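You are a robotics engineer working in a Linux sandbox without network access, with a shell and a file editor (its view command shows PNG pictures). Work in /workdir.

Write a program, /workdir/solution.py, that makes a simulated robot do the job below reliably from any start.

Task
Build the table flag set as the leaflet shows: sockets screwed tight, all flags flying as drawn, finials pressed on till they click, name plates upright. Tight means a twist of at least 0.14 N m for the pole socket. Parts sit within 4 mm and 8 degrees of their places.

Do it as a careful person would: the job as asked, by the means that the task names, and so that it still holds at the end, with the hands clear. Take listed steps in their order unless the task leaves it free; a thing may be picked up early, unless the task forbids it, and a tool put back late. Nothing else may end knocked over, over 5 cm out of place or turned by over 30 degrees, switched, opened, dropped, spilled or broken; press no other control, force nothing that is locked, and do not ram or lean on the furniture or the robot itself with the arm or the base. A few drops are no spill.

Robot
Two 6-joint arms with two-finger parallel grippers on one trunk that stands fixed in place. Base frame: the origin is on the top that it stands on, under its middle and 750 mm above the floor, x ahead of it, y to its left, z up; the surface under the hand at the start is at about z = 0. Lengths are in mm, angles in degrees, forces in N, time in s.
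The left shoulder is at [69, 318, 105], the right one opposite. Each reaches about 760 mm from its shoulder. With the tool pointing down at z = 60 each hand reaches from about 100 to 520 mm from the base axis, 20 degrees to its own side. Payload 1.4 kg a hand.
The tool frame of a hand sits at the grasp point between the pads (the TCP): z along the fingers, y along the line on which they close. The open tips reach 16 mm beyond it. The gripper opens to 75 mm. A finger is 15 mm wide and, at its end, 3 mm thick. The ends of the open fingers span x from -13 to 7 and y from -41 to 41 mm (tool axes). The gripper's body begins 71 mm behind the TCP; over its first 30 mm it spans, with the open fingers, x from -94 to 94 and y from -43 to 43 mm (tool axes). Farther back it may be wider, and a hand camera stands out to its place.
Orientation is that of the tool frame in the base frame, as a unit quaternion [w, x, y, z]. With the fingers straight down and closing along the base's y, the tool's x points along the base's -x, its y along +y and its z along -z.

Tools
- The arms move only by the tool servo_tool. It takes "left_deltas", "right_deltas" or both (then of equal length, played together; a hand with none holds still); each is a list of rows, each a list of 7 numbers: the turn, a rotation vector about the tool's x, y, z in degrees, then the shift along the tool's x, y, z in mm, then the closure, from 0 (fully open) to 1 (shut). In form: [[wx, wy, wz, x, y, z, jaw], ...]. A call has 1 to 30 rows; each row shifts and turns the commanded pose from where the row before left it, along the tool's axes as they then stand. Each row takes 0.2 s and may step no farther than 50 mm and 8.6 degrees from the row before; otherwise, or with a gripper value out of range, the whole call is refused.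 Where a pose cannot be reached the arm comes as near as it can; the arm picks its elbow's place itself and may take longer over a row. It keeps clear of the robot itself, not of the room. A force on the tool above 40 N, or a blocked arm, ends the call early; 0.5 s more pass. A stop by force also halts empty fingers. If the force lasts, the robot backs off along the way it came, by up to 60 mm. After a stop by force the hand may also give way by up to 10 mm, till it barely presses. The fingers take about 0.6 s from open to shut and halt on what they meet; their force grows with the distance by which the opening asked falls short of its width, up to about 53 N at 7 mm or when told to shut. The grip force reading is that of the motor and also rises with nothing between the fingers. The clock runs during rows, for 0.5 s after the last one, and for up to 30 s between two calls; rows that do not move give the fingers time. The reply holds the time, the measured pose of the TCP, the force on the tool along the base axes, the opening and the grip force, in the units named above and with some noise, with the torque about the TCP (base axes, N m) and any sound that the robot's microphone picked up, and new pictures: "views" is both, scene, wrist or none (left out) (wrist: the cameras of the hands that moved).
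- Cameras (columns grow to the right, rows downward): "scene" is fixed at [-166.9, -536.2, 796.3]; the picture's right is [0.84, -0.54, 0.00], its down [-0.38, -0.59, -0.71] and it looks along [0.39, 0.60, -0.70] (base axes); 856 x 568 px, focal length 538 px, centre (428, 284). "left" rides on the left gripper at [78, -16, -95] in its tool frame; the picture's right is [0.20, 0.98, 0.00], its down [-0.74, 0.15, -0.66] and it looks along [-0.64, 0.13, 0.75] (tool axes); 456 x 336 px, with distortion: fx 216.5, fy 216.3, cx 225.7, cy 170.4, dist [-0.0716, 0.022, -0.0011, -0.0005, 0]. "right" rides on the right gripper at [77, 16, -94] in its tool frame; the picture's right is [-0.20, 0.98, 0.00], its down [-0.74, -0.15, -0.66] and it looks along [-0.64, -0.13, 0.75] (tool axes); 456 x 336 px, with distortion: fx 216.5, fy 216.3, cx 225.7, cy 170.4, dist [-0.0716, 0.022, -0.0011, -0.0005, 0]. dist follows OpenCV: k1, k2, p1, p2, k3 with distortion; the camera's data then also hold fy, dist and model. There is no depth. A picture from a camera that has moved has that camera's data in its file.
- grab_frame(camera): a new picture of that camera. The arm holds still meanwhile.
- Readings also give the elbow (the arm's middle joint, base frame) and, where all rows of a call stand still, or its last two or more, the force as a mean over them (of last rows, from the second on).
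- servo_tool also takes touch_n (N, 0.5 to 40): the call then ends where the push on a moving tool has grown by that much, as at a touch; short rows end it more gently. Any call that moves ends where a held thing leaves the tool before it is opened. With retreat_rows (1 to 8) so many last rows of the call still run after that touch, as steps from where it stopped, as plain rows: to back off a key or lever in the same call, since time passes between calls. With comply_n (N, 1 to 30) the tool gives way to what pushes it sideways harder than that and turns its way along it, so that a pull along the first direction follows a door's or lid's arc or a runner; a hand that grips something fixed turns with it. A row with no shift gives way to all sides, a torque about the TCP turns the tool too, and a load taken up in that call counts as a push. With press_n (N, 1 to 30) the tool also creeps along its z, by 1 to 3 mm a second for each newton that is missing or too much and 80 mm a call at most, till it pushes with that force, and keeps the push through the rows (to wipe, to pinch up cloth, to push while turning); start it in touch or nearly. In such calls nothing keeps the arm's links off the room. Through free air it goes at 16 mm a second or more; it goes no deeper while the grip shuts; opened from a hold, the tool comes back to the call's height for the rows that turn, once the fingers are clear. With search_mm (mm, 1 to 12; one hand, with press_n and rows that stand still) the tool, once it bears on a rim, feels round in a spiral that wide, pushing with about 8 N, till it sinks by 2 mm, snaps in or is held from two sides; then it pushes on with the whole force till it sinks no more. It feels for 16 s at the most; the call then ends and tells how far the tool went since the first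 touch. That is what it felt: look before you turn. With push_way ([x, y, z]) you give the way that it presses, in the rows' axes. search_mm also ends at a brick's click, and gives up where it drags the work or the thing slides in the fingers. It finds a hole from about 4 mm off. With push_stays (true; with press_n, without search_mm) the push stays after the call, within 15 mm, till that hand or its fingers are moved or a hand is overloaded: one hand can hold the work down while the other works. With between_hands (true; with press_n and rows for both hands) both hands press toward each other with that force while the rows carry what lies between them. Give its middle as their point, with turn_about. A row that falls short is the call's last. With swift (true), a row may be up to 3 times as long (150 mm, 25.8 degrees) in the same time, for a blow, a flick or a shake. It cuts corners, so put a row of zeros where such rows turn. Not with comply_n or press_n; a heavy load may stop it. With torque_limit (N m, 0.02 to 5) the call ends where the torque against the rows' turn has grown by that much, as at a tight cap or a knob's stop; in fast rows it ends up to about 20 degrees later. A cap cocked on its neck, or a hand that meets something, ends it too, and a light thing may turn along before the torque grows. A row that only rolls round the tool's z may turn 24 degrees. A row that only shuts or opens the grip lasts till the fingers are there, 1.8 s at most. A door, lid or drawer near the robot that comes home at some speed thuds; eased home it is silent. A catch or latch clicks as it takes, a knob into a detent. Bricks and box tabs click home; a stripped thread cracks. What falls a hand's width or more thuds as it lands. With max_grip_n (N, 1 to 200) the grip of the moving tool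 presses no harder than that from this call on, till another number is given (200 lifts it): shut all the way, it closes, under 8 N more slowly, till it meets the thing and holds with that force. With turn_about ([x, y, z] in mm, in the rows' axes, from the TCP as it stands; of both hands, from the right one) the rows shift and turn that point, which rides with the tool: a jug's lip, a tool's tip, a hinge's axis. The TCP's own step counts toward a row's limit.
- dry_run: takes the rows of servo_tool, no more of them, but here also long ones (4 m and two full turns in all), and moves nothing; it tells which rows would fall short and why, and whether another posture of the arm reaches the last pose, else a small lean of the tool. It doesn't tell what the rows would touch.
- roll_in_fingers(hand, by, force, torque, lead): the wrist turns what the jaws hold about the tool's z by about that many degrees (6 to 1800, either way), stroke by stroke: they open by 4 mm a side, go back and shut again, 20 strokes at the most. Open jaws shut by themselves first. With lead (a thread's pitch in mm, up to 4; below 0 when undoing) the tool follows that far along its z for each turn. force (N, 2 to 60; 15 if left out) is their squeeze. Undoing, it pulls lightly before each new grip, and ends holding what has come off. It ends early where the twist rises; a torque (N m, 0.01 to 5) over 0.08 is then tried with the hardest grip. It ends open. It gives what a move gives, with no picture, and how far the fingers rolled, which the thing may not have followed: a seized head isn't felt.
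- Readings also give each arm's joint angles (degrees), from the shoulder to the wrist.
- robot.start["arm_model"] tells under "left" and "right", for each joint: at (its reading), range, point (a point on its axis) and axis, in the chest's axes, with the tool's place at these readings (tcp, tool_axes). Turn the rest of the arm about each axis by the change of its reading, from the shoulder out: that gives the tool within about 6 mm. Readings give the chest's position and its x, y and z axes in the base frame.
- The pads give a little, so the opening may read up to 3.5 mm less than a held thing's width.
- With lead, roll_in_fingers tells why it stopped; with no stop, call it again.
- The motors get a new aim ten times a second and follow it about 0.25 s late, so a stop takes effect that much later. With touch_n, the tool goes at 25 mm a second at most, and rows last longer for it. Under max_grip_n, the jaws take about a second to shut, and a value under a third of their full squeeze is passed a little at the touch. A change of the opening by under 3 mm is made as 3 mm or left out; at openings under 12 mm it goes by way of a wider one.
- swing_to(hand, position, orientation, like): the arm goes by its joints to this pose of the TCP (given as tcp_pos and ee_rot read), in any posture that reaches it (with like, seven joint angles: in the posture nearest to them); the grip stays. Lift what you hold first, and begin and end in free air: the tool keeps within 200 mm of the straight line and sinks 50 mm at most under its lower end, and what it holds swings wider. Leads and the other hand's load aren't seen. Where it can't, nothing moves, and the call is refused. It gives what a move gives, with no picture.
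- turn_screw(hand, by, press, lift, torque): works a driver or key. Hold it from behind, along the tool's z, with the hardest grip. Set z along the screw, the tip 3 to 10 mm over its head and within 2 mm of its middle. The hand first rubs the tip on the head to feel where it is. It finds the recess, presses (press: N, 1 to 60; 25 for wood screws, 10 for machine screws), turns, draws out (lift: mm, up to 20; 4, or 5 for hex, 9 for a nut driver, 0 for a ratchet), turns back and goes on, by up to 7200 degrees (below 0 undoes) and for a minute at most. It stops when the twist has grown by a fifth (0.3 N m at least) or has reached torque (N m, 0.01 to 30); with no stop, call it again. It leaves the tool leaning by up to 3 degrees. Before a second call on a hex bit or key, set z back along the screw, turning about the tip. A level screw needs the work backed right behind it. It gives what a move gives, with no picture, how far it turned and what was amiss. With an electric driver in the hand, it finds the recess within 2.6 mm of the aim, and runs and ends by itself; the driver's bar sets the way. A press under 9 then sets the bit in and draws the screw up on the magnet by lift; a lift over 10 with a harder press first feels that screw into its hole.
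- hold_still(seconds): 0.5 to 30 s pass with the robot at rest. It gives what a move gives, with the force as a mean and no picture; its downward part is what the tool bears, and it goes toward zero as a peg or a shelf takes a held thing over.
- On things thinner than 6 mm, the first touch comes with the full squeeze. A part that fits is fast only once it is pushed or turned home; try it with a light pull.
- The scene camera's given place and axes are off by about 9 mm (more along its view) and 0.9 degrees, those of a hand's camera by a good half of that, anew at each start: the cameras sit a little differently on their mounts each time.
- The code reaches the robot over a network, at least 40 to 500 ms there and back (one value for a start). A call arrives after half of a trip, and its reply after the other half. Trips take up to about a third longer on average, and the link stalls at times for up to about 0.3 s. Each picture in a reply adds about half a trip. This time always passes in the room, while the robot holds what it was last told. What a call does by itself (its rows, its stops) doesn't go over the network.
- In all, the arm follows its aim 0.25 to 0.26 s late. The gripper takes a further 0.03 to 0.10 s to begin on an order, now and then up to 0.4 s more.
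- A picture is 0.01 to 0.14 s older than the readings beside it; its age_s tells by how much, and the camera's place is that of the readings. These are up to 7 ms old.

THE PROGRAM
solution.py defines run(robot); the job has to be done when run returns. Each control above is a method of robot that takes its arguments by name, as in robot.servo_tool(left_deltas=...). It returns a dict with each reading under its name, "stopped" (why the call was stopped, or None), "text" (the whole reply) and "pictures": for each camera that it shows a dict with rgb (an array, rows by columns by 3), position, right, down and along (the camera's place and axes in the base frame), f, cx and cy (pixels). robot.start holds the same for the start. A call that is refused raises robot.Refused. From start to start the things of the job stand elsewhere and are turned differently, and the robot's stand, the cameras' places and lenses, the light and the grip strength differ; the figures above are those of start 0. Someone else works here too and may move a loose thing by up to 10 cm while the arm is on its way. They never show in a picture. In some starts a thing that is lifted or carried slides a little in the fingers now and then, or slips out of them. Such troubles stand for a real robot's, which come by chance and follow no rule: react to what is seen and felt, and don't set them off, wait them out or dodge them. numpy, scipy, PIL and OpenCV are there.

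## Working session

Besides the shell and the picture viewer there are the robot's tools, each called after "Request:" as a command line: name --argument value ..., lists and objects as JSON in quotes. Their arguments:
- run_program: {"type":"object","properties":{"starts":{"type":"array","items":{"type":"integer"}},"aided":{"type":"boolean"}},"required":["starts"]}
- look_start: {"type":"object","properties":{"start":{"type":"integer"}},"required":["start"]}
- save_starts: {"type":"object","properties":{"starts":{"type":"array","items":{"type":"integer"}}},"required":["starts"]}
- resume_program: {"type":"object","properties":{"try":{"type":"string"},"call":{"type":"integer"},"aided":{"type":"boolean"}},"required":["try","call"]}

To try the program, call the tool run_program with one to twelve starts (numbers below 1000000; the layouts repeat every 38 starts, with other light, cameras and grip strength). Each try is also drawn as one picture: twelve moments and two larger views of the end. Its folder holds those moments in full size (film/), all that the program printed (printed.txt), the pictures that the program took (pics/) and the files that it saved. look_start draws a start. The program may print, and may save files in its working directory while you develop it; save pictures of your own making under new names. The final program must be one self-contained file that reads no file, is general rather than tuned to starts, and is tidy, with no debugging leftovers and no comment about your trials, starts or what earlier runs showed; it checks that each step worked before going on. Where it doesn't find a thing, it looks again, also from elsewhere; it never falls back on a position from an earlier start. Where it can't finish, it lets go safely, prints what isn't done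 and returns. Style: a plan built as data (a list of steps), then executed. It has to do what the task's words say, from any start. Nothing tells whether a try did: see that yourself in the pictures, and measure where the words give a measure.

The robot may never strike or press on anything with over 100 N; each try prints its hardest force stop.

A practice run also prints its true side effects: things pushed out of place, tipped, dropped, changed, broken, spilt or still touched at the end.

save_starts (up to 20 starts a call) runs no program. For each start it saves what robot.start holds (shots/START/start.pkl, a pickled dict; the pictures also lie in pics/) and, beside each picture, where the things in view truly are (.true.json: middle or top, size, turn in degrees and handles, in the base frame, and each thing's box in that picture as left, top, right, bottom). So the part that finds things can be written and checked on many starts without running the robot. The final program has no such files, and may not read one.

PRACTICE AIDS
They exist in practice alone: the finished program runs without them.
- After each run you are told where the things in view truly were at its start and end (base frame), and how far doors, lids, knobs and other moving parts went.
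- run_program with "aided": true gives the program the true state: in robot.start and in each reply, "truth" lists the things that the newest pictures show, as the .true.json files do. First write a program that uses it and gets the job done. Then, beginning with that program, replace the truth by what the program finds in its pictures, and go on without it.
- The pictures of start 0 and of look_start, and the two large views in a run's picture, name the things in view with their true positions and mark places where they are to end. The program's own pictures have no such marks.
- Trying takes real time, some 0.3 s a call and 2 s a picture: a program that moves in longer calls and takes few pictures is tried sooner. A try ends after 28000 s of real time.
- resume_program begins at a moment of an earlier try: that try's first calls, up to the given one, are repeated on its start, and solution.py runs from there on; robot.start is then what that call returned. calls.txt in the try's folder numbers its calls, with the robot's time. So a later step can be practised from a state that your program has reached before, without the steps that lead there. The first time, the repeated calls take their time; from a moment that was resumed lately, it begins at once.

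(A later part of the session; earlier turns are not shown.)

```bash
cd /workdir && cp solution_049.py solution.py && cat > t163.py <<'EOF'
from off import *
import re,collections
D=dict(ref=[],acc=[]); why=collections.Counter()
for fn,op in (('053_start0',75),('053_start1',30),('053_start7',0),('034_start0',75),('034_start1',75),('054_start0',75),('054_start1',25),('054_start7',10)):
    cross=fn in ('054_start0','054_start1')
    for s,qs,t,*o in pickle.load(open(f'runs/{fn}/dry.pkl','rb')):
        t=t if isinstance(t,str) else t['text']
        m=re.search(r"\(row (\d+): ([^;]*);.*?short by ([\d.]+)",t); k=int(m.group(1)) if m else len(qs)
        why[fn,m and m.group(2)]+=1
        if m and 'meet' in m.group(2) and fn[1]=='5' and k>7: D['ref'].append((qs[k],s,op,float(m.group(3)),cross,'other' in m.group(2)))
        for j in (k-1,k-3):
            if j>0: D['acc'].append((qs[j],s,op,0,cross,False))
D={k:[np.array(x) for x in zip(*v)] for k,v in D.items()}
pickle.dump(D,open('v/guard2.pkl','wb')); print(why)
EOF
python t163.py; cat > t164.py <<'EOF'
from off import *
from scipy.optimize import least_squares
D=pickle.load(open('v/guard2.pkl','rb'))
def prep(d,sel):
    q,s,w,short=(a[sel] for a in d[:4]); fr=links(shift(60,0),q); return dict(q=q,s=s,w=w,short=short,fr=fr)
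ref=prep(D['ref'],~D['ref'][4]); fa=links(shift(60,0),D['acc'][0])[:,6]
acc=prep(D['acc'],~D['acc'][4]&(length(fa[:,:2,3]-(60,0))<230)); print(len(ref['q']),len(acc['q']))
H0=np.array([(1,0,-2,10),(3,14,-35,9),(-5,15,-64,17),(-45,0,-48,27),(-18,14,-83,32),(-69,14,-77,29),(78,10,-100,20),(35,5,-105,15)],float); FOLLOW=np.array([1,1,1,1,0,0,0,0])
def hull(H,w):
    B=np.repeat(H[None],len(w),0); B[...,1]+=FOLLOW*w[:,None]/2
    return np.concatenate([B,B*(1,-1,1,1)],1)
def gaps(p,d):
    H=p[:H0.size].reshape(-1,4); L,zc,r,sx,sz,sr,ur=p[H0.size:]
    T=d['fr'][:,6]; B=hull(H,d['w']); c=np.einsum('nij,nkj->nki',T[:,:3,:3],B[...,:3])+T[:,None,:3,3]
    feet=length(c-np.stack([np.full(c.shape[:2],60.),c[...,1].clip(-L,L),np.full(c.shape[:2],zc)],-1))-B[...,3]-r
    s1=length(c-carry(d['fr'][:,0],[(sx,0,sz)]))-B[...,3]-sr
    U=d['fr'][:,1]; l=np.einsum('nji,nkj->nki',U[:,:3,:3],c-U[:,None,:3,3]); l[...,2]-=l[...,2].clip(0,200); s2=length(l)-B[...,3]-ur
    return np.stack([feet,s1,s2],1)
def g(p,d): return gaps(p,d).min((1,2))
def res(p): return np.r_[g(p,ref)+ref['short'],np.minimum(g(p,acc)+3,0),0.2*(p-p0)]
p0=np.r_[H0.ravel(),73,41,39,21,-4,45,36]
if __name__=='__main__':
    p=p0
    for fs in (8,3): p=least_squares(res,p,loss='cauchy',f_scale=fs,max_nfev=25).x
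    a=g(p,ref)+ref['short']; b=g(p,acc)+3
    print(p[:H0.size].reshape(-1,4),p[H0.size:])
    for w in (75,30,0,10): print('  ',w,'refused',np.percentile(a[ref['w']==w],[2,10,25,50,75,90,98]),'accepted',np.percentile(b[acc['w']==w],[0.5,2,5,10]))
    G=gaps(p,ref); print(np.bincount(G.min(2).argmin(1)),np.bincount(G.min(1).argmin(1)))
    far=a>8; print('unexplained',far.mean())
    print(np.c_[a[far],ref['w'][far],ref['short'][far],ref['fr'][far][:,6,:3,3],ref['q'][far]][::5])
    pickle.dump(p,open('v/guardp2.pkl','wb'))
EOF
time python t164.py
```

```text
Counter({('034_start1', None): 1082, ('053_start7', "the arm would meet the robot's body"): 794, ('034_start0', None): 736, ('054_start7', "the arm would meet the robot's body"): 729, ('053_start1', "the arm would meet the robot's body"): 678, ('053_start0', "the arm would meet the robot's body"): 506, ('034_start1', "the arm would meet the robot's body"): 473, ('054_start1', "the arm would meet the robot's body"): 345, ('034_start0', "the arm would meet the robot's body"): 343, ('054_start0', "the arm would meet the robot's body"): 304, ('054_start1', None): 164, ('054_start1', 'the arm would meet the other arm'): 143, ('054_start7', None): 103, ('053_start7', None): 102, ('054_start0', 'the arm would meet the other arm'): 99, ('054_start0', None): 73, ('053_start1', None): 37, ('053_start0', None): 27, ('034_start0', "the arm can't take that pose from this posture"): 1, ('034_start0', 'the arm would meet the other arm'): 1, ('034_start1', "the arm can't take that pose from this posture"): 1, ('034_start1', 'the arm would meet the other arm'): 1})
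1924 8933
[[   0.8    1.6    2.4    9.1]
 [   2.9   12.8  -32.7   11.3]
 [  -5.6   13.9  -62.9   19.6]
 [ -44.    -0.1  -45.1   27.2]
 [ -18.2   11.4  -82.    35.1]
 [ -69.9   -4.9  -79.    39.4]
 [  89.     0.1 -102.5    8.8]
 [ -35.8   13.8  -89.9    1.5]] [70.6 39.  40.6 25.9 -3.6 39.3 33.3]
   75 refused [-5.  -2.2 -0.7  1.1  3.4 10.7 28.2] accepted [-5.8 -1.9  0.7  3.4]
   30 refused [-4.3 -2.  -0.6  1.2  4.2 13.3 29.6] accepted [-4.6 -2.1 -0.9  0.6]
   0 refused [-4.6 -2.7 -1.1  1.5  5.1 16.6 30.6] accepted [-5.6 -3.1 -1.2  0.3]
   10 refused [-6.2 -2.9 -0.9  1.5  5.5 15.4 30. ] accepted [-4.9 -3.1 -1.5  0.3]
[779 991 154] [ 82 150 155  86 288  59 162   0  95 133 111  93 251  82 177]
unexplained 0.16476091476091476
[[  10.6   75.     3.   158.   -12.7   13.9  -40.3    9.   139.3   63.8  -13.    22.3]
 [   8.7   75.     5.   150.7  -97.8   19.2  -43.   -22.2  146.1   53.3   12.1   35.8]
 [  12.4   75.     4.   183.9  -56.6   16.    -8.5  -32.1  152.2   58.1   -2.2  -91.8]
 [  30.3   75.     6.   183.9  -20.8   14.6  -14.   -14.7  143.7   55.3    4.4   30.9]
 [  17.8   75.     5.   180.2  -22.2   14.3  -16.7    5.8  133.7   62.4   -3.5    4.1]
 [  11.8   75.     4.   167.5  -91.    15.6  -21.   -30.9  152.3   58.4    1.   -99.5]
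 [  21.8   75.     3.   183.9  -66.    21.6  -61.5   13.6  133.    63.8  -28.2   -1.6]
 [  16.4   75.     4.   116.1 -186.6   20.8  -79.8  -20.7  145.4   37.6   -5.     9.9]
 [  23.9   30.     7.   136.7 -127.    26.4  -10.5  -17.6  153.2   55.4   54.1   66.6]
 [  25.3   30.     5.   150.7  -97.8   19.2  -43.   -22.2  146.1   53.3   12.1   35.8]
 [  23.5   30.     6.   150.7  -11.    13.7  -45.4    4.8  143.    62.7  -13.6   24.5]
 [  11.6   30.     6.   103.2 -115.2   21.7  -60.    -0.3  135.5   62.8   12.9   23.5]
 [  31.3   30.     7.   183.9  -20.8   14.6  -14.   -14.7  143.7   55.3    4.4   30.9]
 [  11.5   30.     3.   187.6   -6.5   28.4  -52.1   18.   137.7   75.4  -19.7   78.8]
 [  30.3   30.     3.   111.6 -188.7   18.9  -96.5    0.8  134.    49.   -27.7   -6.8]
 [  13.5   30.     5.   133.9 -142.    18.9  -74.5  -37.4  154.9   41.2   -3.5   31.8]
 [  30.8   30.     4.   183.9  -17.3   13.8  -15.7  -19.8  146.6   53.7    2.4   33. ]
 [  56.1   30.     5.    76.  -179.9   24.7  -96.5    5.1  126.8   62.5  -23.3  -46.6]
 [  14.5   30.     6.   150.7  -53.7   17.2  -44.9  -26.5  149.7   57.4    0.2   37.1]
 [   8.8   30.     4.    82.8 -182.5   16.4 -103.8  -31.6  155.4   45.5   -8.   103.5]
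 [  21.7   30.     3.   176.5  -33.    12.8  -10.5    5.5  134.1   62.3    8.    15.7]
 [  15.6   30.     5.    54.5 -140.3   17.7  -66.     2.9  136.4   60.3   29.5   31.5]
 [  37.6    0.     3.   158.   -12.7   13.9  -40.3    9.   139.3   63.8  -13.    22.3]
 [  26.8    0.     5.   150.7  -97.8   19.2  -43.   -22.2  146.1   53.3   12.1   35.8]
 [  31.6    0.     4.   187.6  -32.4   15.3  -44.6    9.7  135.4   61.5  -20.8   10.4]
 [  19.     0.     6.   103.2 -115.2   21.7  -60.    -0.3  135.5   62.8   12.9   23.5]
 [  11.8    0.     4.   176.5  -43.    18.5  -55.1   18.   133.1   66.5  -29.2  -15.1]
 [  12.8    0.     5.   165.4  -53.1   12.2   17.    13.   140.    65.4   40.7   54.1]
 [  18.     0.     3.   143.3    2.3   24.     0.3   13.7  133.7   70.8    3.9   17.3]
 [  23.2    0.     5.   133.9 -142.    18.9  -74.5  -37.4  154.9   41.2   -3.5   31.8]
 [  28.2    0.     5.   127.7 -142.9   27.6  -58.9  -43.6  155.2   43.4   14.2   35.7]
 [  11.1    0.     5.    69.4 -151.    18.4  -50.7   12.8  134.4   61.3   37.9   23.2]
 [   8.2    0.     7.   124.8  -51.5   15.1  -55.9  -21.1  149.5   61.    -0.1   33.6]
 [  16.6    0.     5.   154.3  -43.    14.3  -43.   -23.6  149.7   57.1   -2.6   35.3]
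 [   9.6    0.     6.   135.9  -42.    28.3    4.4   24.5  132.5   74.    21.7   19.6]
 [  22.6    0.     5.   158.2  -98.5   17.7   17.2  -16.8  160.8   44.8   45.9   -7.1]
 [  30.5    0.     4.   166.6 -119.    26.7  -82.5  -16.1  147.5   47.9  -27.3   20.7]
 [  22.5    0.     5.    83.8 -144.    29.8  -44.    -3.5  140.8   61.6   42.6   52.3]
 [  30.4    0.     7.   172.8    1.3   20.4  -26.6    8.3  135.8   64.9  -14.6   13.1]
 [  16.3    0.     5.   134.7  -99.3   16.1  -32.5    8.8  133.5   63.6   18.6   13.1]
 [  26.4    0.     4.   172.8    1.8   22.5    7.3    2.9  134.6   65.4   10.1   22.5]
 [  21.3   10.     3.   192.6   70.1   34.6   60.2    7.   133.    63.8   29.6    2.8]
 [   9.2   10.     8.    68.  -159.8   29.9  -89.1  -13.5  138.2   53.    -2.8   -3.3]
 [  12.9   10.     8.   178.5   19.    22.8    9.7  -39.7  152.9   52.9    7.4   27.4]
 [  28.    10.     6.   157.1  151.6   30.4   82.1  -43.1  159.2   34.1   19.7  -27.8]
 [   8.3   10.     7.    65.   124.9   30.8   56.5   10.3  132.8   81.    -7.6  102.3]
 [  25.2   10.     7.   121.8  102.9  129.   114.1  -46.9  137.8   78.5   34.3   -7.4]
 [  30.4   10.     4.   134.9  -87.3   25.8  -50.8   -2.7  136.2   64.4   -7.8  -27.1]
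 [  15.    10.     4.   157.8 -120.3   27.9  -59.6  -10.4  137.4   55.3  -13.   -18.9]
 [  16.6   10.     7.   211.2  -66.    23.3  -22.4  -14.   139.8   50.    -2.6  -14.7]
 [  14.    10.     4.   117.   116.9   30.1   76.2  -16.6  141.6   58.4    2.4  -27.9]
 [  33.    10.     8.   196.1  -32.8   18.5   -0.3  -10.7  140.9   54.7    5.4  -22.2]
 [  22.8   10.     4.   202.1  -83.9   26.3   -0.4   -0.9  137.5   54.4   29.3   -2.2]
 [  13.8   10.     8.    96.8  103.7   96.3   69.6  -30.9  132.9   74.1   -3.8  -12.5]
 [  22.6   10.     7.   103.3 -159.2   13.1  -69.   -24.6  149.    42.2   -1.4  -27.9]
 [  22.6   10.     4.   148.   -81.6   28.3  -69.9    5.3  134.9   67.8  -28.1  -37.7]
 [  27.4   10.     5.   135.7   38.7   21.6   15.2   10.2  135.6   69.8  -13.9  -31.8]
 [  11.8   10.     8.   203.8   18.4   18.9   61.7  -50.6  167.6   46.4   35.1  -38.4]
 [  38.5   10.     6.   165.8 -120.    35.   -11.   -19.5  148.6   48.6   30.6  -20.1]
 [  13.5   10.     7.   239.5  -13.4   75.7  -27.8  -55.   154.3   41.2  -21.8   14.3]
 [  15.    10.     7.   234.6   11.7   19.    23.6  -11.4  141.8   45.9   19.4   -5.5]
 [  18.9   10.     3.   139.2  -83.3   38.   -79.1   -8.2  140.5   68.9  -33.7  -55.9]
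 [  23.9   10.     7.   102.5 -159.4   23.8  -57.5  -42.5  157.4   39.3    9.5  -31.1]
 [  15.    10.     5.    82.3  -76.8  126.7  -41.7  -53.6  133.5   82.7   10.9  -14.8]]
real	1m50.618s
user	1m57.010s
sys	0m0.172s
```

```bash
cd /workdir && cat > t165.py <<'EOF'
from off import *
from scipy.optimize import least_squares
D=pickle.load(open('v/guard2.pkl','rb'))
def prep(d,sel):
    q,s,w,short,cross,other=(a[sel] for a in d); fr=links(shift(60,0),q); return dict(q=q,s=s,w=w,short=short,fr=fr,other=other)
ref=prep(D['ref'],~D['ref'][4]); fa=links(shift(60,0),D['acc'][0])[:,6]
acc=prep(D['acc'],~D['acc'][4]&(length(fa[:,:2,3]-(60,0))<230)&(np.arange(len(fa))%3>0))
H0=np.array([(1,1,2,9),(3,13,-33,11),(-6,14,-63,20),(-44,0,-45,27),(-18,11,-82,35),(-70,5,-79,39),(80,-16,-100,14),(50,-10,-110,12),(20,-5,-115,12)],float); FOLLOW=np.array([1,1,1,1,0,0])
def hull(H,w,s):
    B=np.repeat(H[None,:6],len(w),0); B[...,1]+=FOLLOW*w[:,None]/2
    C=np.repeat(H[None,6:],len(w),0); C[...,1]*=s[:,None]
    return np.concatenate([B,B*(1,-1,1,1),C],1)
def gaps(p,d):
    H=p[:H0.size].reshape(-1,4); L,zc,r,sx,sz,sr,ur=p[H0.size:]
    T=d['fr'][:,6]; B=hull(H,d['w'],d['s']); c=np.einsum('nij,nkj->nki',T[:,:3,:3],B[...,:3])+T[:,None,:3,3]
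    feet=length(c-np.stack([np.full(c.shape[:2],60.),c[...,1].clip(-L,L),np.full(c.shape[:2],zc)],-1))-B[...,3]-r
    s1=length(c-carry(d['fr'][:,0],[(sx,0,sz)]))-B[...,3]-sr
    U=d['fr'][:,1]; l=np.einsum('nji,nkj->nki',U[:,:3,:3],c-U[:,None,:3,3]); l[...,2]-=l[...,2].clip(0,200); s2=length(l)-B[...,3]-ur
    return np.stack([feet,s1,s2],1)
def g(p,d): return gaps(p,d).min((1,2))
def res(p): return np.r_[g(p,ref)+ref['short'],np.minimum(g(p,acc)+3,0),0.2*(p-p0)]
p0=np.r_[H0.ravel(),71,39,40,24,-4,41,34]
if __name__=='__main__':
    p=p0
    for fs in (8,3): p=least_squares(res,p,loss='cauchy',f_scale=fs,max_nfev=20).x
    a=g(p,ref)+ref['short']; b=g(p,acc)+3
    print(p[:H0.size].reshape(-1,4),p[H0.size:])
    for w in (75,30,0,10): print('  ',w,'refused',np.percentile(a[ref['w']==w],[2,10,25,50,75,90,98]),'accepted',np.percentile(b[acc['w']==w],[0.5,2,5,10]))
    G=gaps(p,ref); print(np.bincount(G.min(2).argmin(1)),np.bincount(G.min(1).argmin(1)))
    far=a>8; print('unexplained',far.mean())
    print(np.c_[a[far],ref['w'][far],ref['short'][far],ref['fr'][far][:,6,:3,3],ref['q'][far]][::8])
    pickle.dump(p,open('v/guardp3.pkl','wb'))
EOF
time python t165.py
```

```text
[[   1.8    3.1    0.2   11.3]
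 [   2.8   11.9  -34.4   14.2]
 [  -3.4   16.8  -64.    18.9]
 [ -40.4    0.8  -39.7   26.7]
 [ -12.6   22.9  -80.6   26.6]
 [ -67.9    8.3  -79.1   40.1]
 [  85.4  -18.  -110.3   21.4]
 [  78.8   -5.1 -107.7   11. ]
 [  29.9  -10.1 -124.1   13.7]] [70.9 40.7 37.8 14.2 -1.9 47.8 35.7]
   75 refused [-5.2 -2.9 -1.   0.8  2.3  5.6 10.6] accepted [-6.5 -2.4 -0.5  1.9]
   30 refused [-5.  -2.4 -0.7  0.9  2.8  4.8  8.9] accepted [-4.8 -2.5 -1.1 -0. ]
   0 refused [-5.1 -3.2 -1.4  0.7  3.1  4.9  7.3] accepted [-5.4 -3.2 -1.4 -0.1]
   10 refused [-6.4 -3.8 -1.5  0.7  3.1  5.4  9.8] accepted [-6.4 -3.3 -1.5 -0.4]
[ 705 1011  208] [ 78 135 153  63 252  99  84 102  92 115 200  76 408  50  17]
unexplained 0.031185031185031187
[[  14.    75.     4.   176.5  -68.4   20.2  -10.1  -23.9  148.    62.7    1.1  -97.6]
 [  15.9   75.     6.   187.6   -6.5   28.4  -52.1   18.   137.7   75.4  -19.7   78.8]
 [   8.7   30.     4.   112.  -104.    22.7  -74.7   17.7  127.    81.3    7.2   87.5]
 [   8.1    0.     6.   168.1  -57.    15.9  -42.8    7.5  133.5   63.3  -11.8   -3. ]
 [   8.5    0.     7.   183.9  -16.6   13.6    5.6  -43.4  157.1   48.6    3.6  -24.7]
 [  10.    10.     6.   151.   112.9   14.5   91.2    3.5  142.3   54.2   29.6  -16.7]
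 [  11.1   10.     7.   111.3   80.    69.    28.8  -19.1  137.7   84.8   -0.5   91.9]
 [   8.5   10.     7.   134.7    6.2   14.7  -16.5   18.   136.    70.   -17.8  -34.3]]
real	1m2.917s
user	1m7.605s
sys	0m0.172s
```

```bash
cd /workdir && cat > t166.py <<'EOF'
from t165 import *
FING=np.array([(2,3,0,11),(3,12,-34,14),(-3,17,-64,19),(-40,1,-40,27)]); PALM_=np.array([(-13,23,-81,27),(-68,8,-79,40)])
def H(w,s):
    half=np.concatenate([FING+(0,w/2,0,0),PALM_]); return np.concatenate([half,half*(1,-1,1,1),[(85,-18*s,-110,22),(30,-10*s,-124,14)]])
FEETG=np.array([(60,300*s+y,41,38) for s in (1,-1) for y in np.linspace(-71,71,7)])
def body(fr): return np.concatenate([moved_balls(fr[..., k, :, :], balls) for k, balls in enumerate(LINK_BALLS)], -2)
def terms(d,sel):
    q,s,w,short,cross,other=(a[sel] for a in d); out=[]
    for qi,si,wi in zip(q,s,w):
        fr=links(shift(60,300*si),qi); g=moved_balls(fr[6],H(wi,si)); b=body(fr)
        fo=links(shift(60,-300*si),mirrored(PARKED,-si)); bo=body(fo)
        hand=moved_balls(fr[6],gripper_balls(si,wi)); rough=np.concatenate([hand[2*len(FINGER_BALLS)::2],hand[-1:],moved_balls(fr[6],FINGER_HULL)])
        old=moved_balls(fr[6],GUARDED_HULL)
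        out.append((gap_between(g,FEETG),gap_between(g,b[2:6]),gap_between(g,bo[:3]),gap_between(g,bo[3:]),gap_between(b[6:],bo),gap_between(old,bo[:3])-36,gap_between(np.concatenate([rough,b[6:]]),bo)-10))
    return np.array(out),short,other
P=[2,10,25,50,75,90,98]
print('own'); G,sh,_=terms(D['ref'],~D['ref'][4]); print(np.percentile(G[:,:2].min(1)+sh,P))
G,sh,o=terms(D['ref'],D['ref'][4]); G+=sh[:,None]
print('cols: feet ownshoulder othershoulder otherarm body-body | old othershoulder, old other')
for name,m in (('body',~o),('other',o)):
    print(name,m.sum()); print(np.percentile(G[m],P,axis=0))
A,_,_=terms(D['acc'],D['acc'][4]); print('accepted'); print(np.percentile(A,[0,1,3,10],axis=0))
print(G[o][::12]); print(G[~o][::40])
EOF
time python t166.py
```

```text
own
[-9.8 -7.5 -5.1 -2.2  0.5  3.1  7.9]
cols: feet ownshoulder othershoulder otherarm body-body | old othershoulder, old other
body 345
[[ -6.4 180.8   5.9   9.9   9.2 -49.1  -2.1]
 [ -2.9 214.2  14.4  27.2  18.4 -36.5   4.6]
 [ -0.  242.1  25.5  41.6  36.1 -25.2  13. ]
 [  3.2 269.6  40.9  59.1  67.7  -9.4  28. ]
 [  9.  297.6  54.3  77.2 101.1   4.6  44.2]
 [ 13.5 315.   63.1  94.4 132.7  22.9  58. ]
 [ 89.1 342.9 146.8 139.  201.   89.1 128.6]]
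other 242
[[ -4.7 185.7  -3.9  -6.1  -3.3 -53.9 -21.7]
 [  0.1 216.8   1.3   2.6   1.4 -45.3 -15.5]
 [  7.3 254.7   8.3  13.1   5.7 -36.6  -7.8]
 [ 19.2 288.8  17.6  27.9  25.8 -24.1  -1.5]
 [ 50.6 313.9  43.9  41.1  75.3   6.5   8.2]
 [ 96.5 330.4  74.7  54.9 101.6  33.8  16.7]
 [126.7 345.7 111.6  72.7 140.3  63.   26.8]]
accepted
[[-20.3 111.1  -7.3 -11.5 -16.5 -71.7 -26.7]
 [ -7.6 120.2  -0.9  -1.9  -0.1 -52.2 -17.9]
 [ -3.8 126.1   5.4   5.2   5.3 -45.5 -10.7]
 [  1.2 144.1  13.9  17.4  19.  -34.3  -1.6]]
[[ 24.8 307.   33.6  45.1  66.4 -21.   23.1]
 [ 97.6 233.2  93.3  47.6  17.   53.6   7. ]
 [ -4.6 279.7  13.2  27.8  -2.7 -21.1 -12.7]
 [ 13.7 318.5  17.5  32.5 124.3 -33.8  19.1]
 [ -1.1 239.2  15.1  27.   34.6 -37.9   8.9]
 [ 16.6 295.1  11.7  27.9  -1.7 -35.5 -11.7]
 [ 21.5 318.7  25.5  44.9 -12.5 -22.9 -22.5]
 [ 27.2 320.   22.7  -6.5 103.1 -12.1 -21.4]
 [126.6 278.5 117.5   5.   56.2  72.   -7.5]
 [  3.9 201.8  38.8  47.3   0.7 -12.1  -9.3]
 [ 12.1 278.9  15.    4.5   2.8 -45.1  -7.2]
 [ 23.2 331.5  -1.2  18.7  74.3 -60.9   2.9]
 [ 13.  255.8  68.4  71.1   2.5  10.6  -7.5]
 [ 13.5 334.   18.   38.1  98.8 -42.   20.1]
 [  5.8 283.5   4.7  21.4  23.3 -48.9   5.7]
 [ 29.  309.5   5.8  30.7  84.3 -52.6  11.1]
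 [ 54.  301.5  16.   -1.7  56.7  51.  -16.7]
 [ 11.3 238.8   5.2  31.2   2.2 -42.1  -7.8]
 [ 40.3 317.9  21.6   6.6  73.8 -32.2   7.8]
 [  4.3 238.1  23.7  25.6   2.6 -27.6  -7.4]
 [ 38.7 286.8   2.4  22.7 100.3  55.  -12.7]]
[[ 66.7 221.7 110.2 113.5 112.2  65.9 102.2]
 [  2.9 252.4  47.1  59.   57.1  17.5  47.1]
 [  4.5 247.5  21.4  29.4  18.3 -26.5   8.3]
 [ 15.6 247.3  65.3  81.8  26.7  15.8  16.7]
 [ -0.1 193.   29.6  48.6  81.  -25.7  31.9]
 [  2.1 201.5  13.6  17.4  49.8 -43.4  16.3]
 [  4.7 338.4  21.5  30.1 106.7 -17.8   9.1]
 [ -5.9 226.3  33.4  48.5  11.9 -19.4   1.9]
 [ 11.5 168.6  67.2  95.3  45.2  16.3  35.2]]
real	0m3.708s
user	0m5.049s
sys	0m0.196s
```

```bash
cd /workdir && cat src/h_parts.py | cut -c1-170; cat src/q_finials.py; sed -n 284,332p src/l_handling.py; grep -n "GUARDED" e25.py | cut -c1-250; grep -h -A12 "plate in its slot [1-9]" runs/04[3468]_*/out.txt runs/051*/out.txt | grep "^##" | sort | uniq -c; grep -h "^stand the.*plate" runs/04[3468]_*/out.txt runs/049*/printed.txt | sed 's/.*slot: //' | sort | uniq -c
```

```text
# ---------------------------------------------------------------- the set's parts
# A part's frame sits at the middle of its foot, z up. The base's x runs to the right as the leaflet shows it.

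STUD_TOP, SLOT_TOP, BOARD_TOP, HOLDER_TOP = 33.0, 30.0, 8.0, 34.0
STUDS = ((-135, 18), (-30, 18), (75, 18))
SLOTS = ((-95, -30), (110, -30))
HOLDERS = ((-60, 70), (0, 70), (60, 70))
RACKS = ((0, -90), (0, -55))
PLINTH = Solid([(x * (164.7 - short), y * (44.4 - narrow), z) for x in (1, -1) for y in (1, -1) for z, short, narrow in
                ((0, 0.6, 0.6), (0.6, 0, 0.6), (0.6, 0.6, 0), (19.2, 0, 1.8), (19.2, 1.8, 0), (21, 1.8, 1.8))], "mahogany")
BASE = Kind("base", [PLINTH] + [lathe([(21, 2.6), (33.5, 2.6)], "steel", at) for at in STUDS]
            + [box((x - 48.6, x + 48.6), (y - 6.7, y + 6.7), *layer) for x, y in SLOTS for layer in (((21, 29.6),), ((29.65, 29.7), "brass"))],
            ("mahogany", "brass"), rims=[box((x - 46.1, x + 46.1), (y - 3.5, y + 3.5), (29.75, 29.8), "rim") for x, y in SLOTS])
SLAB = box((-99.4, 99.4), (-109.6, 109.6), (0, BOARD_TOP), "wood")
BOARD = Kind("board", [SLAB], ("wood",))
POLE_BOARD = Kind("pole board", [SLAB] + [lathe([(BOARD_TOP, 10), (HOLDER_TOP, 10)], None, at) for at in HOLDERS], ("wood",))
FLAG_BOARD = Kind("flag board", [SLAB] + [lathe([(BOARD_TOP, 4), (33, 4)], None, (x, 83)) for x in (-60, 0, 60)]
                  + [box((x - 50, x + 50), (y - 7, y + 7), (BOARD_TOP, 18)) for x, y in RACKS], ("wood",))
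SOCKET = Kind("socket", [lathe([(0, 13.5), (14, 13.5)], "brass"), lathe([(14, 8.65), (38, 8.65)], "brass")],
              ("brass",), ((0, 0), (0, 101), (0, 180)), [rim(38.05, 8.6), rim(38.15, 4.2), rim(-0.05, 13.4), rim(-0.15, 3), rim(14.05, 13.4)])
FINIAL = Kind("finial", [lathe([(0, 7.15), (9, 7.2), (12, 7.75), (15, 7.6), (18, 6.2), (27.5, 0.3)], "brass")],
              ("brass",), ((0, 0), (0, 86), (0, 106)), [rim(-0.05, 7.1), rim(-0.15, 4.3)])
POLE = Kind("pole", [lathe([(0, 3.85), (157, 3.85), (158, 3.1)], "steel"), lathe([(78.6, 6.4), (82.8, 6.4)], "steel")], (), ((0, 0), (0, 90)))
END_FOR_END = shift(z=POLE.size[Z] + 1) @ turn(X, 180)
POLE_END = lathe([(-13, 3.85), (-1, 3.85), (0, 3.1)], "steel")
BARE_TOP = Kind("pole top", [POLE_END, lathe([(-50, 3.85), (-13, 3.85)], "steel"), lathe([(-158, 3.85), (-50, 3.85)])], rims=[rim(0.05, 3.2)])
CLAD_TOP = Kind("pole top", [POLE_END, lathe([(-38, 7.3), (-15, 7.3)], "sleeve"), lathe([(-75, 7.3), (-38, 7.3)])], rims=[rim(0.05, 3.2)])


def flag(name, bands, emblem=None):
    """A flag from its bands as (bottom, top, colour) and its emblem as (x, z, half width, half height, colour)."""
    solids = [lathe([(0, 7.3), (60, 7.3)], "pale")] + [box((7, 90.8), (-0.6, 0.6), band[:2], band[2]) for band in bands]
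    if emblem:
        x, z, wide, high, colour = emblem
        solids.append(Solid([(x + wide * np.cos(a), y, z + high * np.sin(a)) for a in np.radians(range(0, 360, 30)) for y in (-0.7, 0.7)], colour))
    return Kind(name, solids, tuple(dict.fromkeys(solid.colour for solid in solids[1:] + solids[:1])), ((0, 0), (90, 0), (-90, 0)), [rim(-0.05, 7.2)])


FLAGS = (flag("Chinese flag", [(2, 58, "red")], (21, 44.5, 5, 5, "brass")),
         flag("office flag", [(10.5, 58, "blue"), (6.5, 10.5, "brass"), (2, 6.5, "blue")], (48.5, 36, 17, 14, "pale")),
         flag("German flag", [(20.7, 39.3, "red"), (2, 20.7, "brass"), (39.3, 58, "black")]))
PLATES = (Kind("China plate", [box((-44.7, 44.7), (-1.9, 1.9), (0, 34.2), "brass")], ("brass",), ((0, 0), (90, 0))),
          Kind("Germany plate", [box((-44.7, 44.7), (-1.9, 1.9), (0, 34.2), "steel")], (), ((0, 0), (90, 0))))
PARTS = (SOCKET, POLE, FINIAL, *FLAGS, *PLATES)

HEAP = Solid([(15 + long * np.cos(a), wide * np.sin(a), z) for z, long, wide in ((45, 135, 100), (95, 120, 90), (150, 60, 50))
              for a in np.radians(range(0, 360, 30))])
TRAY = Kind("laundry tray", [box((-145.5, 145.5), (-109.5, 109.5), (0, 61), "grey"), HEAP])
LEADS = Kind("tray of leads", [box((-107, 107), (-258, 258), (0, 10.5), "black")], ("black",))
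LEAFLET = Kind("leaflet", [box((-230, 230), (0, 325), (-25, 3))])


# ---------------------------------------------------------------- finials

FINIAL_GRIPS = Grips(FINIAL, 15.2, 27, 25, lambda x, height, tilt, depth: ((height - 10) / 4) ** 2 + (tilt / 60) ** 2 + ((depth - 7) / 7) ** 2,
                     [0], (7, 9.5, 12), ROUND, np.arange(-135, 136, 7.5), (3, 6, 9.5, 11, 12.5))
FINIAL_RESTS = ((FINIAL.rests[0], (0, 8, -8, 15, -15)), (FINIAL.rests[1], LYING_LEANS))
FINIAL_SEATED = POLE_TOP - 9
PRESSES = (9, 15, 20, 24, 27, 30, 33)
FINIAL_BULGE = (0, 0, 12)  # held with this point at the very fingertips, a finial is squeezed out when it is pressed


def lowest_tip(grasps, width):
    """How low the fingers reach beside the part that they hold, in its frame."""
    tips = moved_balls(grasps, gripper_balls(1, width)[:2 * len(FINGER_BALLS)])
    return np.where(length(tips[..., :2]) < width / 2 + 4, tips[..., 2] - tips[..., 3], 99).min(-1)


def leaning_top(cell, k):
    """Where a pole's top is to be expected: the weight of the cloth tips it a little in its socket."""
    return seat(cell, STUDS[k], POLE_TOP) @ shift(x=3.5)


def finial_errand(cell, finial, k):
    goals = all_round(leaning_top(cell, k) @ shift(z=FINIAL_SEATED - POLE_TOP))

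    def move(arm, grips, grasps, costs):
        fit = (lean(grasps) > 97) & (lowest_tip(grasps, grips.width) > (-4.8 if arm.held is finial else -2))
        fit &= ((FINIAL_BULGE - grasps[:, :3, 3]) * grasps[:, :3, Z]).sum(1) < TIP - 1.3
        return cheapest_move(cell, arm, finial, grips, grasps[fit], costs[fit], goals, 0, LIFT, force=27)

    return Errand(finial, (FINIAL_GRIPS,), LOW_LIFT, move, FINIAL_RESTS)


def press_finial(cell, k):
    """Puts a finial on a pole and presses ever harder till it is heard to click. If it doesn't, a pole that has lain is to be turned over."""
    if (FINIAL, k) in cell.mounted:
        return
    move = fetch(cell, FINIAL, finial_errand, k)
    arm, finial = move.arm, move.arm.held
    arm.heard = ""
    Insertion(cell, move, Thing(CLAD_TOP, leaning_top(cell, k)), POLE_TOP - FINIAL_SEATED, (1.2, 1.2), 8).run()
    arm.set_opening(0, max_grip_n=200)
    entered = arm.tool[:3, 3]
    for force in PRESSES:
        if "snap" in arm.heard or length(arm.tool[:3, 3] - entered) > 16:
            break
        push(arm, force)
        print("    press", force, arm.tool[:3, 3] - entered, arm.force, arm.width, arm.heard)
    push(arm, 0)
    if "snap" not in arm.heard:
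        if cell.mounted[POLE, k].has_lain:
            pole, _ = cell.mounted.pop((POLE, k)), cell.mounted.pop((FLAGS[k], k))
            pole.pose = pole.pose @ END_FOR_END
        arm.glide(shift(z=20) @ arm.tool, 4)
        raise Trouble("the finial doesn't click")
    arm.settle(arm.solve(pose(arm.tool[:3, :3], entered - 2.5 * UP)))
    let_go(arm)
    finial.pose, cell.mounted[FINIAL, k] = leaning_top(cell, k) @ shift(z=FINIAL_SEATED - POLE_TOP), finial
    withdraw(arm)
def set_down(cell, move, rise):
    arm = move.arm
    cell.go(arm, arm.solve(shift(z=rise) @ move.goal @ arm.grasp))
    check_grip(arm)
    tool = move.goal @ arm.grasp
    arm.glide(shift(z=14) @ tool, 8)
    arm.line_up(shift(z=5) @ tool, -UP, 1.5, 2)
    arm.glide(tool, 3)
    print("    set down miss", offset(arm.tool, tool))
    thing = arm.held
    let_go(arm)
    thing.pose = move.resting
    withdraw(arm)


# ---------------------------------------------------------------- pushing with a fingertip

POKES = np.array([turn(Z, towards) @ turn(Y, 180 - tilt) @ turn(Z, roll)
                  for towards in range(0, 360, 20) for tilt in (10, 20, 30, 42, 55) for roll in range(0, 360, 30)])
POKE_RISE, SHOVE = 25.0, 45.0


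def touching_poses(faces, postures, dip):
    """For each posture of the shut fingers, the tool's poses as their tips touch upright faces, dipped that far below the top.

    A face's frame sits on its top edge, and its y points the way of the push."""
    tips = moved_balls(postures, SHUT_FINGERS)
    sunk = -dip - (tips[..., 2] - tips[..., 3]).min(-1)
    tips[..., 2] += sunk[:, None]
    dipped = np.sqrt(np.maximum(tips[..., 3] ** 2 - np.maximum(tips[..., 2], 0) ** 2, 0))
    along, ahead = faces[:, :3, X], faces[:, :3, Y]
    reach = np.where(dipped[..., None] > 0, tips[..., :3] @ ahead.T + dipped[..., None], -np.inf).max(1) + 0.6
    middle = np.average(tips[..., :3], 1, np.broadcast_to(dipped[..., None], tips[..., :3].shape)) @ along.T
    return pose(postures[:, None, :3, :3], faces[:, :3, 3] - middle[..., None] * along - reach[..., None] * ahead + sunk[:, None, None] * UP)


def best_poke(space, paths, most):
    """The cost and the posture of the best of these paths of the tool; only the so many that are easiest to reach are looked at."""
    costs = (180 - lean(paths[:, 0])) / 25 + reach_costs(space.arm, paths.reshape(-1, 4, 4), POKE_RISE).reshape(paths.shape[:2]).max(1)
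    paths, costs = cheap_first(paths, costs, most)
    for tools in np.swapaxes(paths, 0, 1):
        free = np.isfinite(costs)
        costs[free] += room_costs(space, tools[free], POKE_RISE) / paths.shape[1]
    return (costs.min(), pose(paths[costs.argmin(), 0, :3, :3])) if len(costs) else (np.inf, None)


def poke(arm, tools):
    """Comes down to the first pose of a path, pushes along it, and leaves upward."""
    arm.glide(tools[0], 6)
81:        room = gaps[-1] + sum(gap_between(moved_balls(tools, balls), space.other) for balls in (GUARDED_HULL, FINGER_HULL)).clip(None, 200) / 4
      2 ## end
      3 ## stand the China plate in its slot 1
      1 ## stand the China plate in its slot 2
      1 ## stand the China plate in its slot 3
      1 ## stand the China plate in its slot 4
      1 ## stand the China plate in its slot 5
      3 ## stand the Germany plate in its slot 1
      2 ## stand the Germany plate in its slot 2
      2 ## stand the Germany plate in its slot 3
      1 ## stand the Germany plate in its slot 4
      1 ## stand the Germany plate in its slot 5
      5 no way is found to move the China plate
      1 the China plate has moved (0.06 0.37)
      1 the China plate is not in its seat
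      1 the Germany plate doesn't go down into its slot
      1 the Germany plate has moved (0.36 0.36)
      1 the Germany plate is not between the fingers
      1 the fingers missed the China plate and shut to 13 mm
      3 the fingers missed the Germany plate and shut to 13 mm
      1 the fingers missed the Germany plate and shut to 3 mm
      1 the fingers missed the Germany plate and shut to 42 mm
      1 the fingers missed the Germany plate and shut to 43 mm
      2 the hand doesn't get square to the Germany plate
      5 the right arm can't bear down in that posture
```

```bash
cd /workdir && cat src/n_sockets.py; cat t119.py; sed -n 1,80p fake.py; cat ed.py
```

```text
# ---------------------------------------------------------------- sockets

ROUND = np.arange(0, 360, 15)
SOCKET_GRIPS = Grips(SOCKET, 17.3, 31, 25, lambda x, height, tilt, depth: ((height - 29) / 7) ** 2 + (tilt / 60) ** 2 + ((depth - 6) / 7) ** 2
                     + 4 * ramp(height - overhang(90 - np.abs(tilt), depth), 20.5, 14.5),
                     [0], (22, 26, 30, 34), ROUND, np.arange(-135, 136, 7.5), (2, 6, 9.5, 12.5))
FLANGE_GRIPS = Grips(SOCKET, 27, 36, 25, lambda x, height, tilt, depth: 3 + ((depth - 6) / 7) ** 2,
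                     [0], [7], ROUND, np.arange(-135, 136, 7.5), (6, 9.5, 12.5))
SOCKET_END_GRIPS = Grips(SOCKET, 38, 50, 25, lambda x, height, tilt, depth: 2 + ((depth - 6) / 7) ** 2,
                         [0], [0], (0, 180), np.arange(-180, 180, 7.5), (2, 6, 9.5), shift(z=19) @ turn(X, 90))
SOCKET_RESTS = ((SOCKET.rests[0], (0, 8, -8, 15, -15, 22, -22, 28, -28)), (SOCKET.rests[1], LYING_LEANS))
SOCKET_SEATED = 22.0
STROKE_STEP, STROKE_OPENING = 7.5, 36.0
THREAD_TURNS = 5.3
TIGHT = 0.24  # N m, well above what is asked


def socket_errand(cell, socket, k):
    def move(arm, grips, grasps, costs):
        fit = (lean(grasps) > 115) & (grips is SOCKET_GRIPS)
        return cheapest_move(cell, arm, socket, grips, grasps[fit], costs[fit], all_round(seat(cell, STUDS[k], SOCKET_SEATED)), 0, LIFT)

    return Errand(socket, (SOCKET_GRIPS, SOCKET_END_GRIPS, FLANGE_GRIPS), LOW_LIFT, move, SOCKET_RESTS)


def place_socket(cell, k):
    move = fetch(cell, SOCKET, socket_errand, k)
    socket = move.arm.held
    move.goal = seat(cell, STUDS[k], SOCKET_SEATED) @ turn(Z, heading(inverse(cell.base.pose) @ move.goal))
    Insertion(cell, move, cell.base, STUD_TOP + 1.5 - SOCKET_SEATED, (1.4, 1.4), 7).run()
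    push(move.arm, 4)
    print("    pushed to", (inverse(seat(cell, STUDS[k], 0)) @ socket.pose)[:3, 3])
    let_go(move.arm)
    socket.pose, cell.mounted[SOCKET, k] = seat(cell, STUDS[k], SOCKET_SEATED + 2), socket
    withdraw(move.arm, 30)


def best_stroke(cell, socket):
    """The arm, and the tool's poses in the socket's frame, for a long clockwise stroke with the tool near upright."""
    choices = []
    for arm, tilt in itertools.product(cell.arms, (0, 12, -12, 25, -25, 40, 55)):
        grasps = turn(Z, np.arange(720, 0, -STROKE_STEP)) @ shift(z=35) @ turn(Y, 180 - tilt) @ shift(2.5, 0, -6)
        tools = socket.pose @ grasps
        costs = reach_costs(arm, tools, 10)
        near = np.isfinite(costs)
        costs[near] += room_costs(cell.space(arm, work_hand(arm, STROKE_OPENING), [socket]), tools[near], 10)
        for rows, first in itertools.product(range(5, 28, 2), range(len(grasps) // 2)):
            choices.append((60 / rows + abs(tilt) / 12 + 0.6 * costs[first:first + rows].mean(), arm, grasps[first:first + rows]))
    cost, arm, grasps = min(choices, key=lambda choice: choice[0])
    if not np.isfinite(cost):
        raise Trouble("no hand gets round the socket")
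    return arm, grasps


def screw_socket(cell, k):
    """Turns the socket stroke by stroke till it seats, and on with the hardest grip till strokes end early at a high twist, again and again."""
    socket = cell.mounted[SOCKET, k]
    arm, grasps = best_stroke(cell, socket)
    print("    stroke", arm.name, len(grasps), 180 - lean(grasps[0]))
    arm.grips, turned, halts, rise = SOCKET_GRIPS, 0, [], 0

    def round_socket(angles):
        return arm.postures(shift(z=rise) @ socket.pose @ turn(Z, -np.asarray(angles)) @ grasps[0])

    cell.go(arm, arm.postures(socket.pose @ grasps[0] @ shift(z=-30)), STROKE_OPENING)
    sight_base(cell, [arm.look()], socket.pose[:3, 3])
    arm.line_up(socket.pose @ grasps[0] @ shift(z=-18), (socket.pose @ grasps[0])[:3, Z], 1.5, 2)
    arm.glide(socket.pose @ grasps[0], 6)
    while True:
        hard = any(halts[-2:]) or turned > THREAD_TURNS * 360
        for _ in range(3):
            arm.settle(round_socket(0))
            arm.set_opening(0, max_grip_n=200 if hard else 20)
            if gripping(arm):
                break
            rise += 4 if arm.width > SOCKET_GRIPS.width else -4  # the pads met the flange, or nothing
            arm.set_opening(STROKE_OPENING)
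            arm.follow(round_socket([0, 0]))
        if not gripping(arm) or turned > (THREAD_TURNS + 2) * 360:
            raise Trouble("the socket doesn't screw onto its stud")
        aims, arm.way = arm.aims_for(round_socket(np.arange(2, 45, 2) if any(halts[-1:]) else STROKE_STEP * np.arange(1, len(grasps))))
        stop = arm.drive(aims, torque_limit=TIGHT if hard else 0.15)
        stroke = wrap(-heading(inverse(socket.pose) @ arm.tool @ inverse(grasps[0])) - 120) + 120
        print(f"    turned {stroke:.0f} stop {bool(stop)} w {arm.width:.1f}", arm.reply[arm.name + "_wrist_torque"], (inverse(socket.pose) @ arm.tool @ inverse(grasps[0]))[:3, 3])
        arm.set_opening(STROKE_OPENING)
        if stop and "torque" not in stop:
            raise Trouble(f"the {arm.name} arm was stopped: {stop}")
        halts.append(bool(stop) * (1 + (hard and stroke < 35) + 2 * (hard and stroke < 16)))
        if sum(halts[-4:]) >= 6:
            break
        turned += max(stroke, 30)
        arm.follow(round_socket(np.linspace(stroke, 0, int(abs(stroke) / 8) + 2)[1:]))
        if len(halts) % 3 == 0:
            sight_base(cell, [arm.look()], socket.pose[:3, 3])
    socket.pose = seat(cell, STUDS[k], SOCKET_SEATED)
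    withdraw(arm, 30)


def fit_socket(cell, k):
    if (SOCKET, k) in cell.mounted:
        check_seat(cell, SOCKET, k)
    else:
        place_socket(cell, k)
    screw_socket(cell, k)
from fake import *
import io,contextlib,sys,traceback
def go(run,ck,f,*a,show=('move','flag yaw','lettering','TROU','slip')):
    cell,R=start(run,ck); o=io.StringIO(); t=time.time()
    with contextlib.redirect_stdout(o):
        try: f(cell,*a)
        except Trouble as e: print('TROUBLE',e)
        except Exception: print('TROUBLE',traceback.format_exc().replace('\n',' | '))
    print(run,ck,f'{time.time()-t:.0f}s'); [print('  ',' '.join(l.split())[:400 if 'TROU' in l else 150]) for l in o.getvalue().split('\n') if any(s in l for s in show)]
    return cell,R
if __name__=='__main__':
    go('043_start68',811,hang_flag,2); go('040_start69',744,hang_flag,1)
    go('043_start90',983,stand_plate,1,show=('move','letter','TROU','plate scores','pick miss'))
    cell,R=start('043_start88',[int(f[-8:-4]) for f in sorted(__import__('glob').glob('runs/043_start88/ck_*'))if int(f[-8:-4])>=265][0])
    arm=cell.arms[1]; sp=cell.space(arm,beside=cell.arms[0].joints); a=arm.joints; t=time.time(); cell.slip_away(arm,sp); print(a,arm.joints,sp.clearance([a,arm.joints]),time.time()-t)
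# a kinematic stand-in for the robot (no contacts), to try code paths offline from a checkpoint
import build; build.build((),'S.py')
from off import *
import S,copy
RGB={'mahogany':(95,50,40),'brass':(170,125,35),'steel':(135,135,138),'wood':(185,155,105),'pale':(200,200,195),'sleeve':(200,200,195),'red':(170,25,25),'blue':(25,45,130),'black':(20,20,20),'grey':(105,110,115),'grip':(45,45,45),None:(150,130,100)}
class Fake:
    class Refused(Exception): pass
    def __init__(s,cell):
        s.cell=cell; s.n=0; s.clock=0; s.rng=np.random.default_rng(0); s.shots=[]; s.slide=None
        s.world=[Thing(t.kind,t.pose.copy()) for t in cell.things[3:] if t is not UNSEEN and t.kind.name!='leaflet']
        s.cmd={a.name:links(a.stated_root,a.aim)[6] for a in cell.arms}; s.q={a.name:a.read.copy() for a in cell.arms}; s.way={a.name:a.way.copy() for a in cell.arms}
        s.w={a.name:a.width for a in cell.arms}; s.held={a.name:None for a in cell.arms}; s.err={a.name:np.eye(4) for a in cell.arms}; s.faces={}
        cell.robot=s; fl=[t for t in s.world if t.kind in FLAGS]; s.knot=[t for t in fl if stuck_to(t,fl)]
        for a in cell.arms:
            a.robot=s
            if a.held: t=min(s.world,key=lambda t:np.abs(t.pose-a.held.pose).sum()); s.held[a.name]=(t,inverse(s.tool(a))@t.pose)
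    def tool(s,a): return s.err[a.name]@a.frames(a.build.true_joints(s.q[a.name],s.way[a.name]))[6]
    def reply(s,**k):
        r=dict(clock=s.clock,stopped=None,text='',heard='snap',**k); s.n+=1
        for a in s.cell.arms:
            q,m,n=s.q[a.name],-a.side,a.name
            r.update({n+'_joint angles':[m*q[0],q[1],0,q[2],q[3],m*q[4]+90,m*q[5]],n+'_tcp_pos':links(a.stated_root,q)[6,:3,3],n+'_gripper_width':s.w[n],n+'_wrist_force':[0,0,0],n+'_wrist_torque':[0,0,0],n+"_grasp_force":20*bool(s.held[n])})
        return r
    def move(s,a):
        n=a.name; aim=solve_joints(a.stated_root,s.cmd[n]); assert np.isfinite(aim).all(); f=friction(aim); new=np.clip(s.q[n],aim-f,aim+f)
        s.way[n]=np.clip(s.way[n]+(new-s.q[n])/.15,-1,1); s.q[n]=new
        if s.held[n]:
            t=s.held[n][0]; ch=twist(untwist(s.tool(a)@s.held[n][1]@inverse(t.pose)))
            for u in (s.knot if t in s.knot else [t]): u.pose=ch@u.pose
    def hold_still(s,seconds): s.part(); s.clock+=seconds; return s.reply()
    def dry_run(s,**k): return dict(text='')
    def swing_to(s,hand,position,orientation,like):
        a=next(a for a in s.cell.arms if a.name==hand); s.cmd[hand]=pose(Rotation.from_quat(np.roll(orientation,-1)).as_matrix(),position); s.move(a); s.clock+=1.5; return s.reply()
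    def servo_tool(s,views=None,**k):
        a=next(a for a in s.cell.arms if a.name+'_deltas' in k); n=a.name; rows=k[n+'_deltas']; s.clock+=.2*len(rows)+.9
        for row in rows:
            s.cmd[n]=twist(untwist(s.cmd[n]@twist(row[3:6]+row[:3]))); s.move(a); w=75*(1-row[6])
            if w==0 and not s.held[n] and s.w[n]>1:
                pad=carry(s.tool(a),[(-2,0,8)]); t=min((t for t in s.world if t.kind in PARTS),key=lambda t:t.distance(pad)[0])
                if t.distance(pad)[0]<3:
                    at=inverse(s.tool(a))@t.pose
                    if s.slide is not None: at=shift(-2,0,7)@twist(s.slide)@shift(2,0,-7)@at
                    s.held[n]=(t,at); s.w[n]=a.grips.width if 0 else {POLE:7.1,SOCKET:17,FINIAL:14.5}.get(t.kind,3.5 if t.kind in PLATES else 60 if s.w[n]>65 else 14 if t.kind.solids[0].distance(carry(inverse(t.pose),pad))[0]<5 else .8)
            if w>0: s.held[n]=None
            if not s.held[n]: s.w[n]=w
        return s.reply(pictures={n:s.picture(a)} if views else {})
    def picture(s,a):
        cam=inverse(s.tool(a)@a.build.camera); im=np.full((336*2,456*2,3),160,np.uint8); items=[p for t in s.world for p in t.pieces()]
        for b in s.cell.arms: items+=gripper_pieces(s.tool(b),s.w[b.name])
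        def order(p): mid=carry(p[1],[p[0].middle])[0]; return -length(carry(cam,[mid])[0])-1000*(p[0].radius>95 and p[0].high[2]<25)
        for solid,T in sorted(items,key=order):
            if solid is PALM: continue
            if id(solid) not in s.faces: h=ConvexHull(solid.corners); s.faces[id(solid)]=(h.simplices,h.equations[:,:3])
            tri,nor=s.faces[id(solid)]; c=carry(cam@T,solid.corners); nc=nor@(cam@T)[:3,:3].T; nw=nor@T[:3,:3].T
            for t,n1,n2 in zip(tri,nc,nw):
                p=c[t]
                if n1@p[0]<0 and p[:,2].max()>21:
                    if p[:,2].min()<20: p=clip_near(p)
                    u=(p[:,:2]/p[:,2:]*216.5+(225.7,170.4))*2+.5
                    cv2.fillConvexPoly(im,cv2.convexHull(np.round(u*8).astype(np.int32)),[float(x*(.85+.25*n2@(.5,.4,.75))) for x in RGB[solid.colour]],cv2.LINE_8,3)
        im=cv2.GaussianBlur(cv2.resize(im,(456,336),interpolation=cv2.INTER_AREA),(0,0),.7)/a.gains+s.rng.normal(0,2.5,(336,456,3))
        s.shots.append(np.clip(im,0,255).astype(np.uint8)); return dict(rgb=s.shots[-1],f=216.5,cx=225.7,cy=170.4)
def start(run,ck):
    cell=load(run,ck); return cell,Fake(cell)
def _part(s):
    hs=[h[0] for h in s.held.values() if h]
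    if len(hs)==2 and all(h in s.knot for h in hs): s.knot.remove(min(hs,key=lambda h:h.kind is FLAGS[2]))
Fake.part=_part
def sub(f,a,b):
    p='/workdir/src/'+f+'.py'; s=open(p).read(); assert s.count(a)==1,(f,s.count(a),a); open(p,'w').write(s.replace(a,b))
def between(f,a,b,new):
    """replace from the start of a up to (not including) b"""
    p='/workdir/src/'+f+'.py'; s=open(p).read(); assert s.count(a)==1,(f,s.count(a),a); i=s.index(a); j=s.index(b,i+1) if b else len(s); open(p,'w').write(s[:i]+new+s[j:])
```

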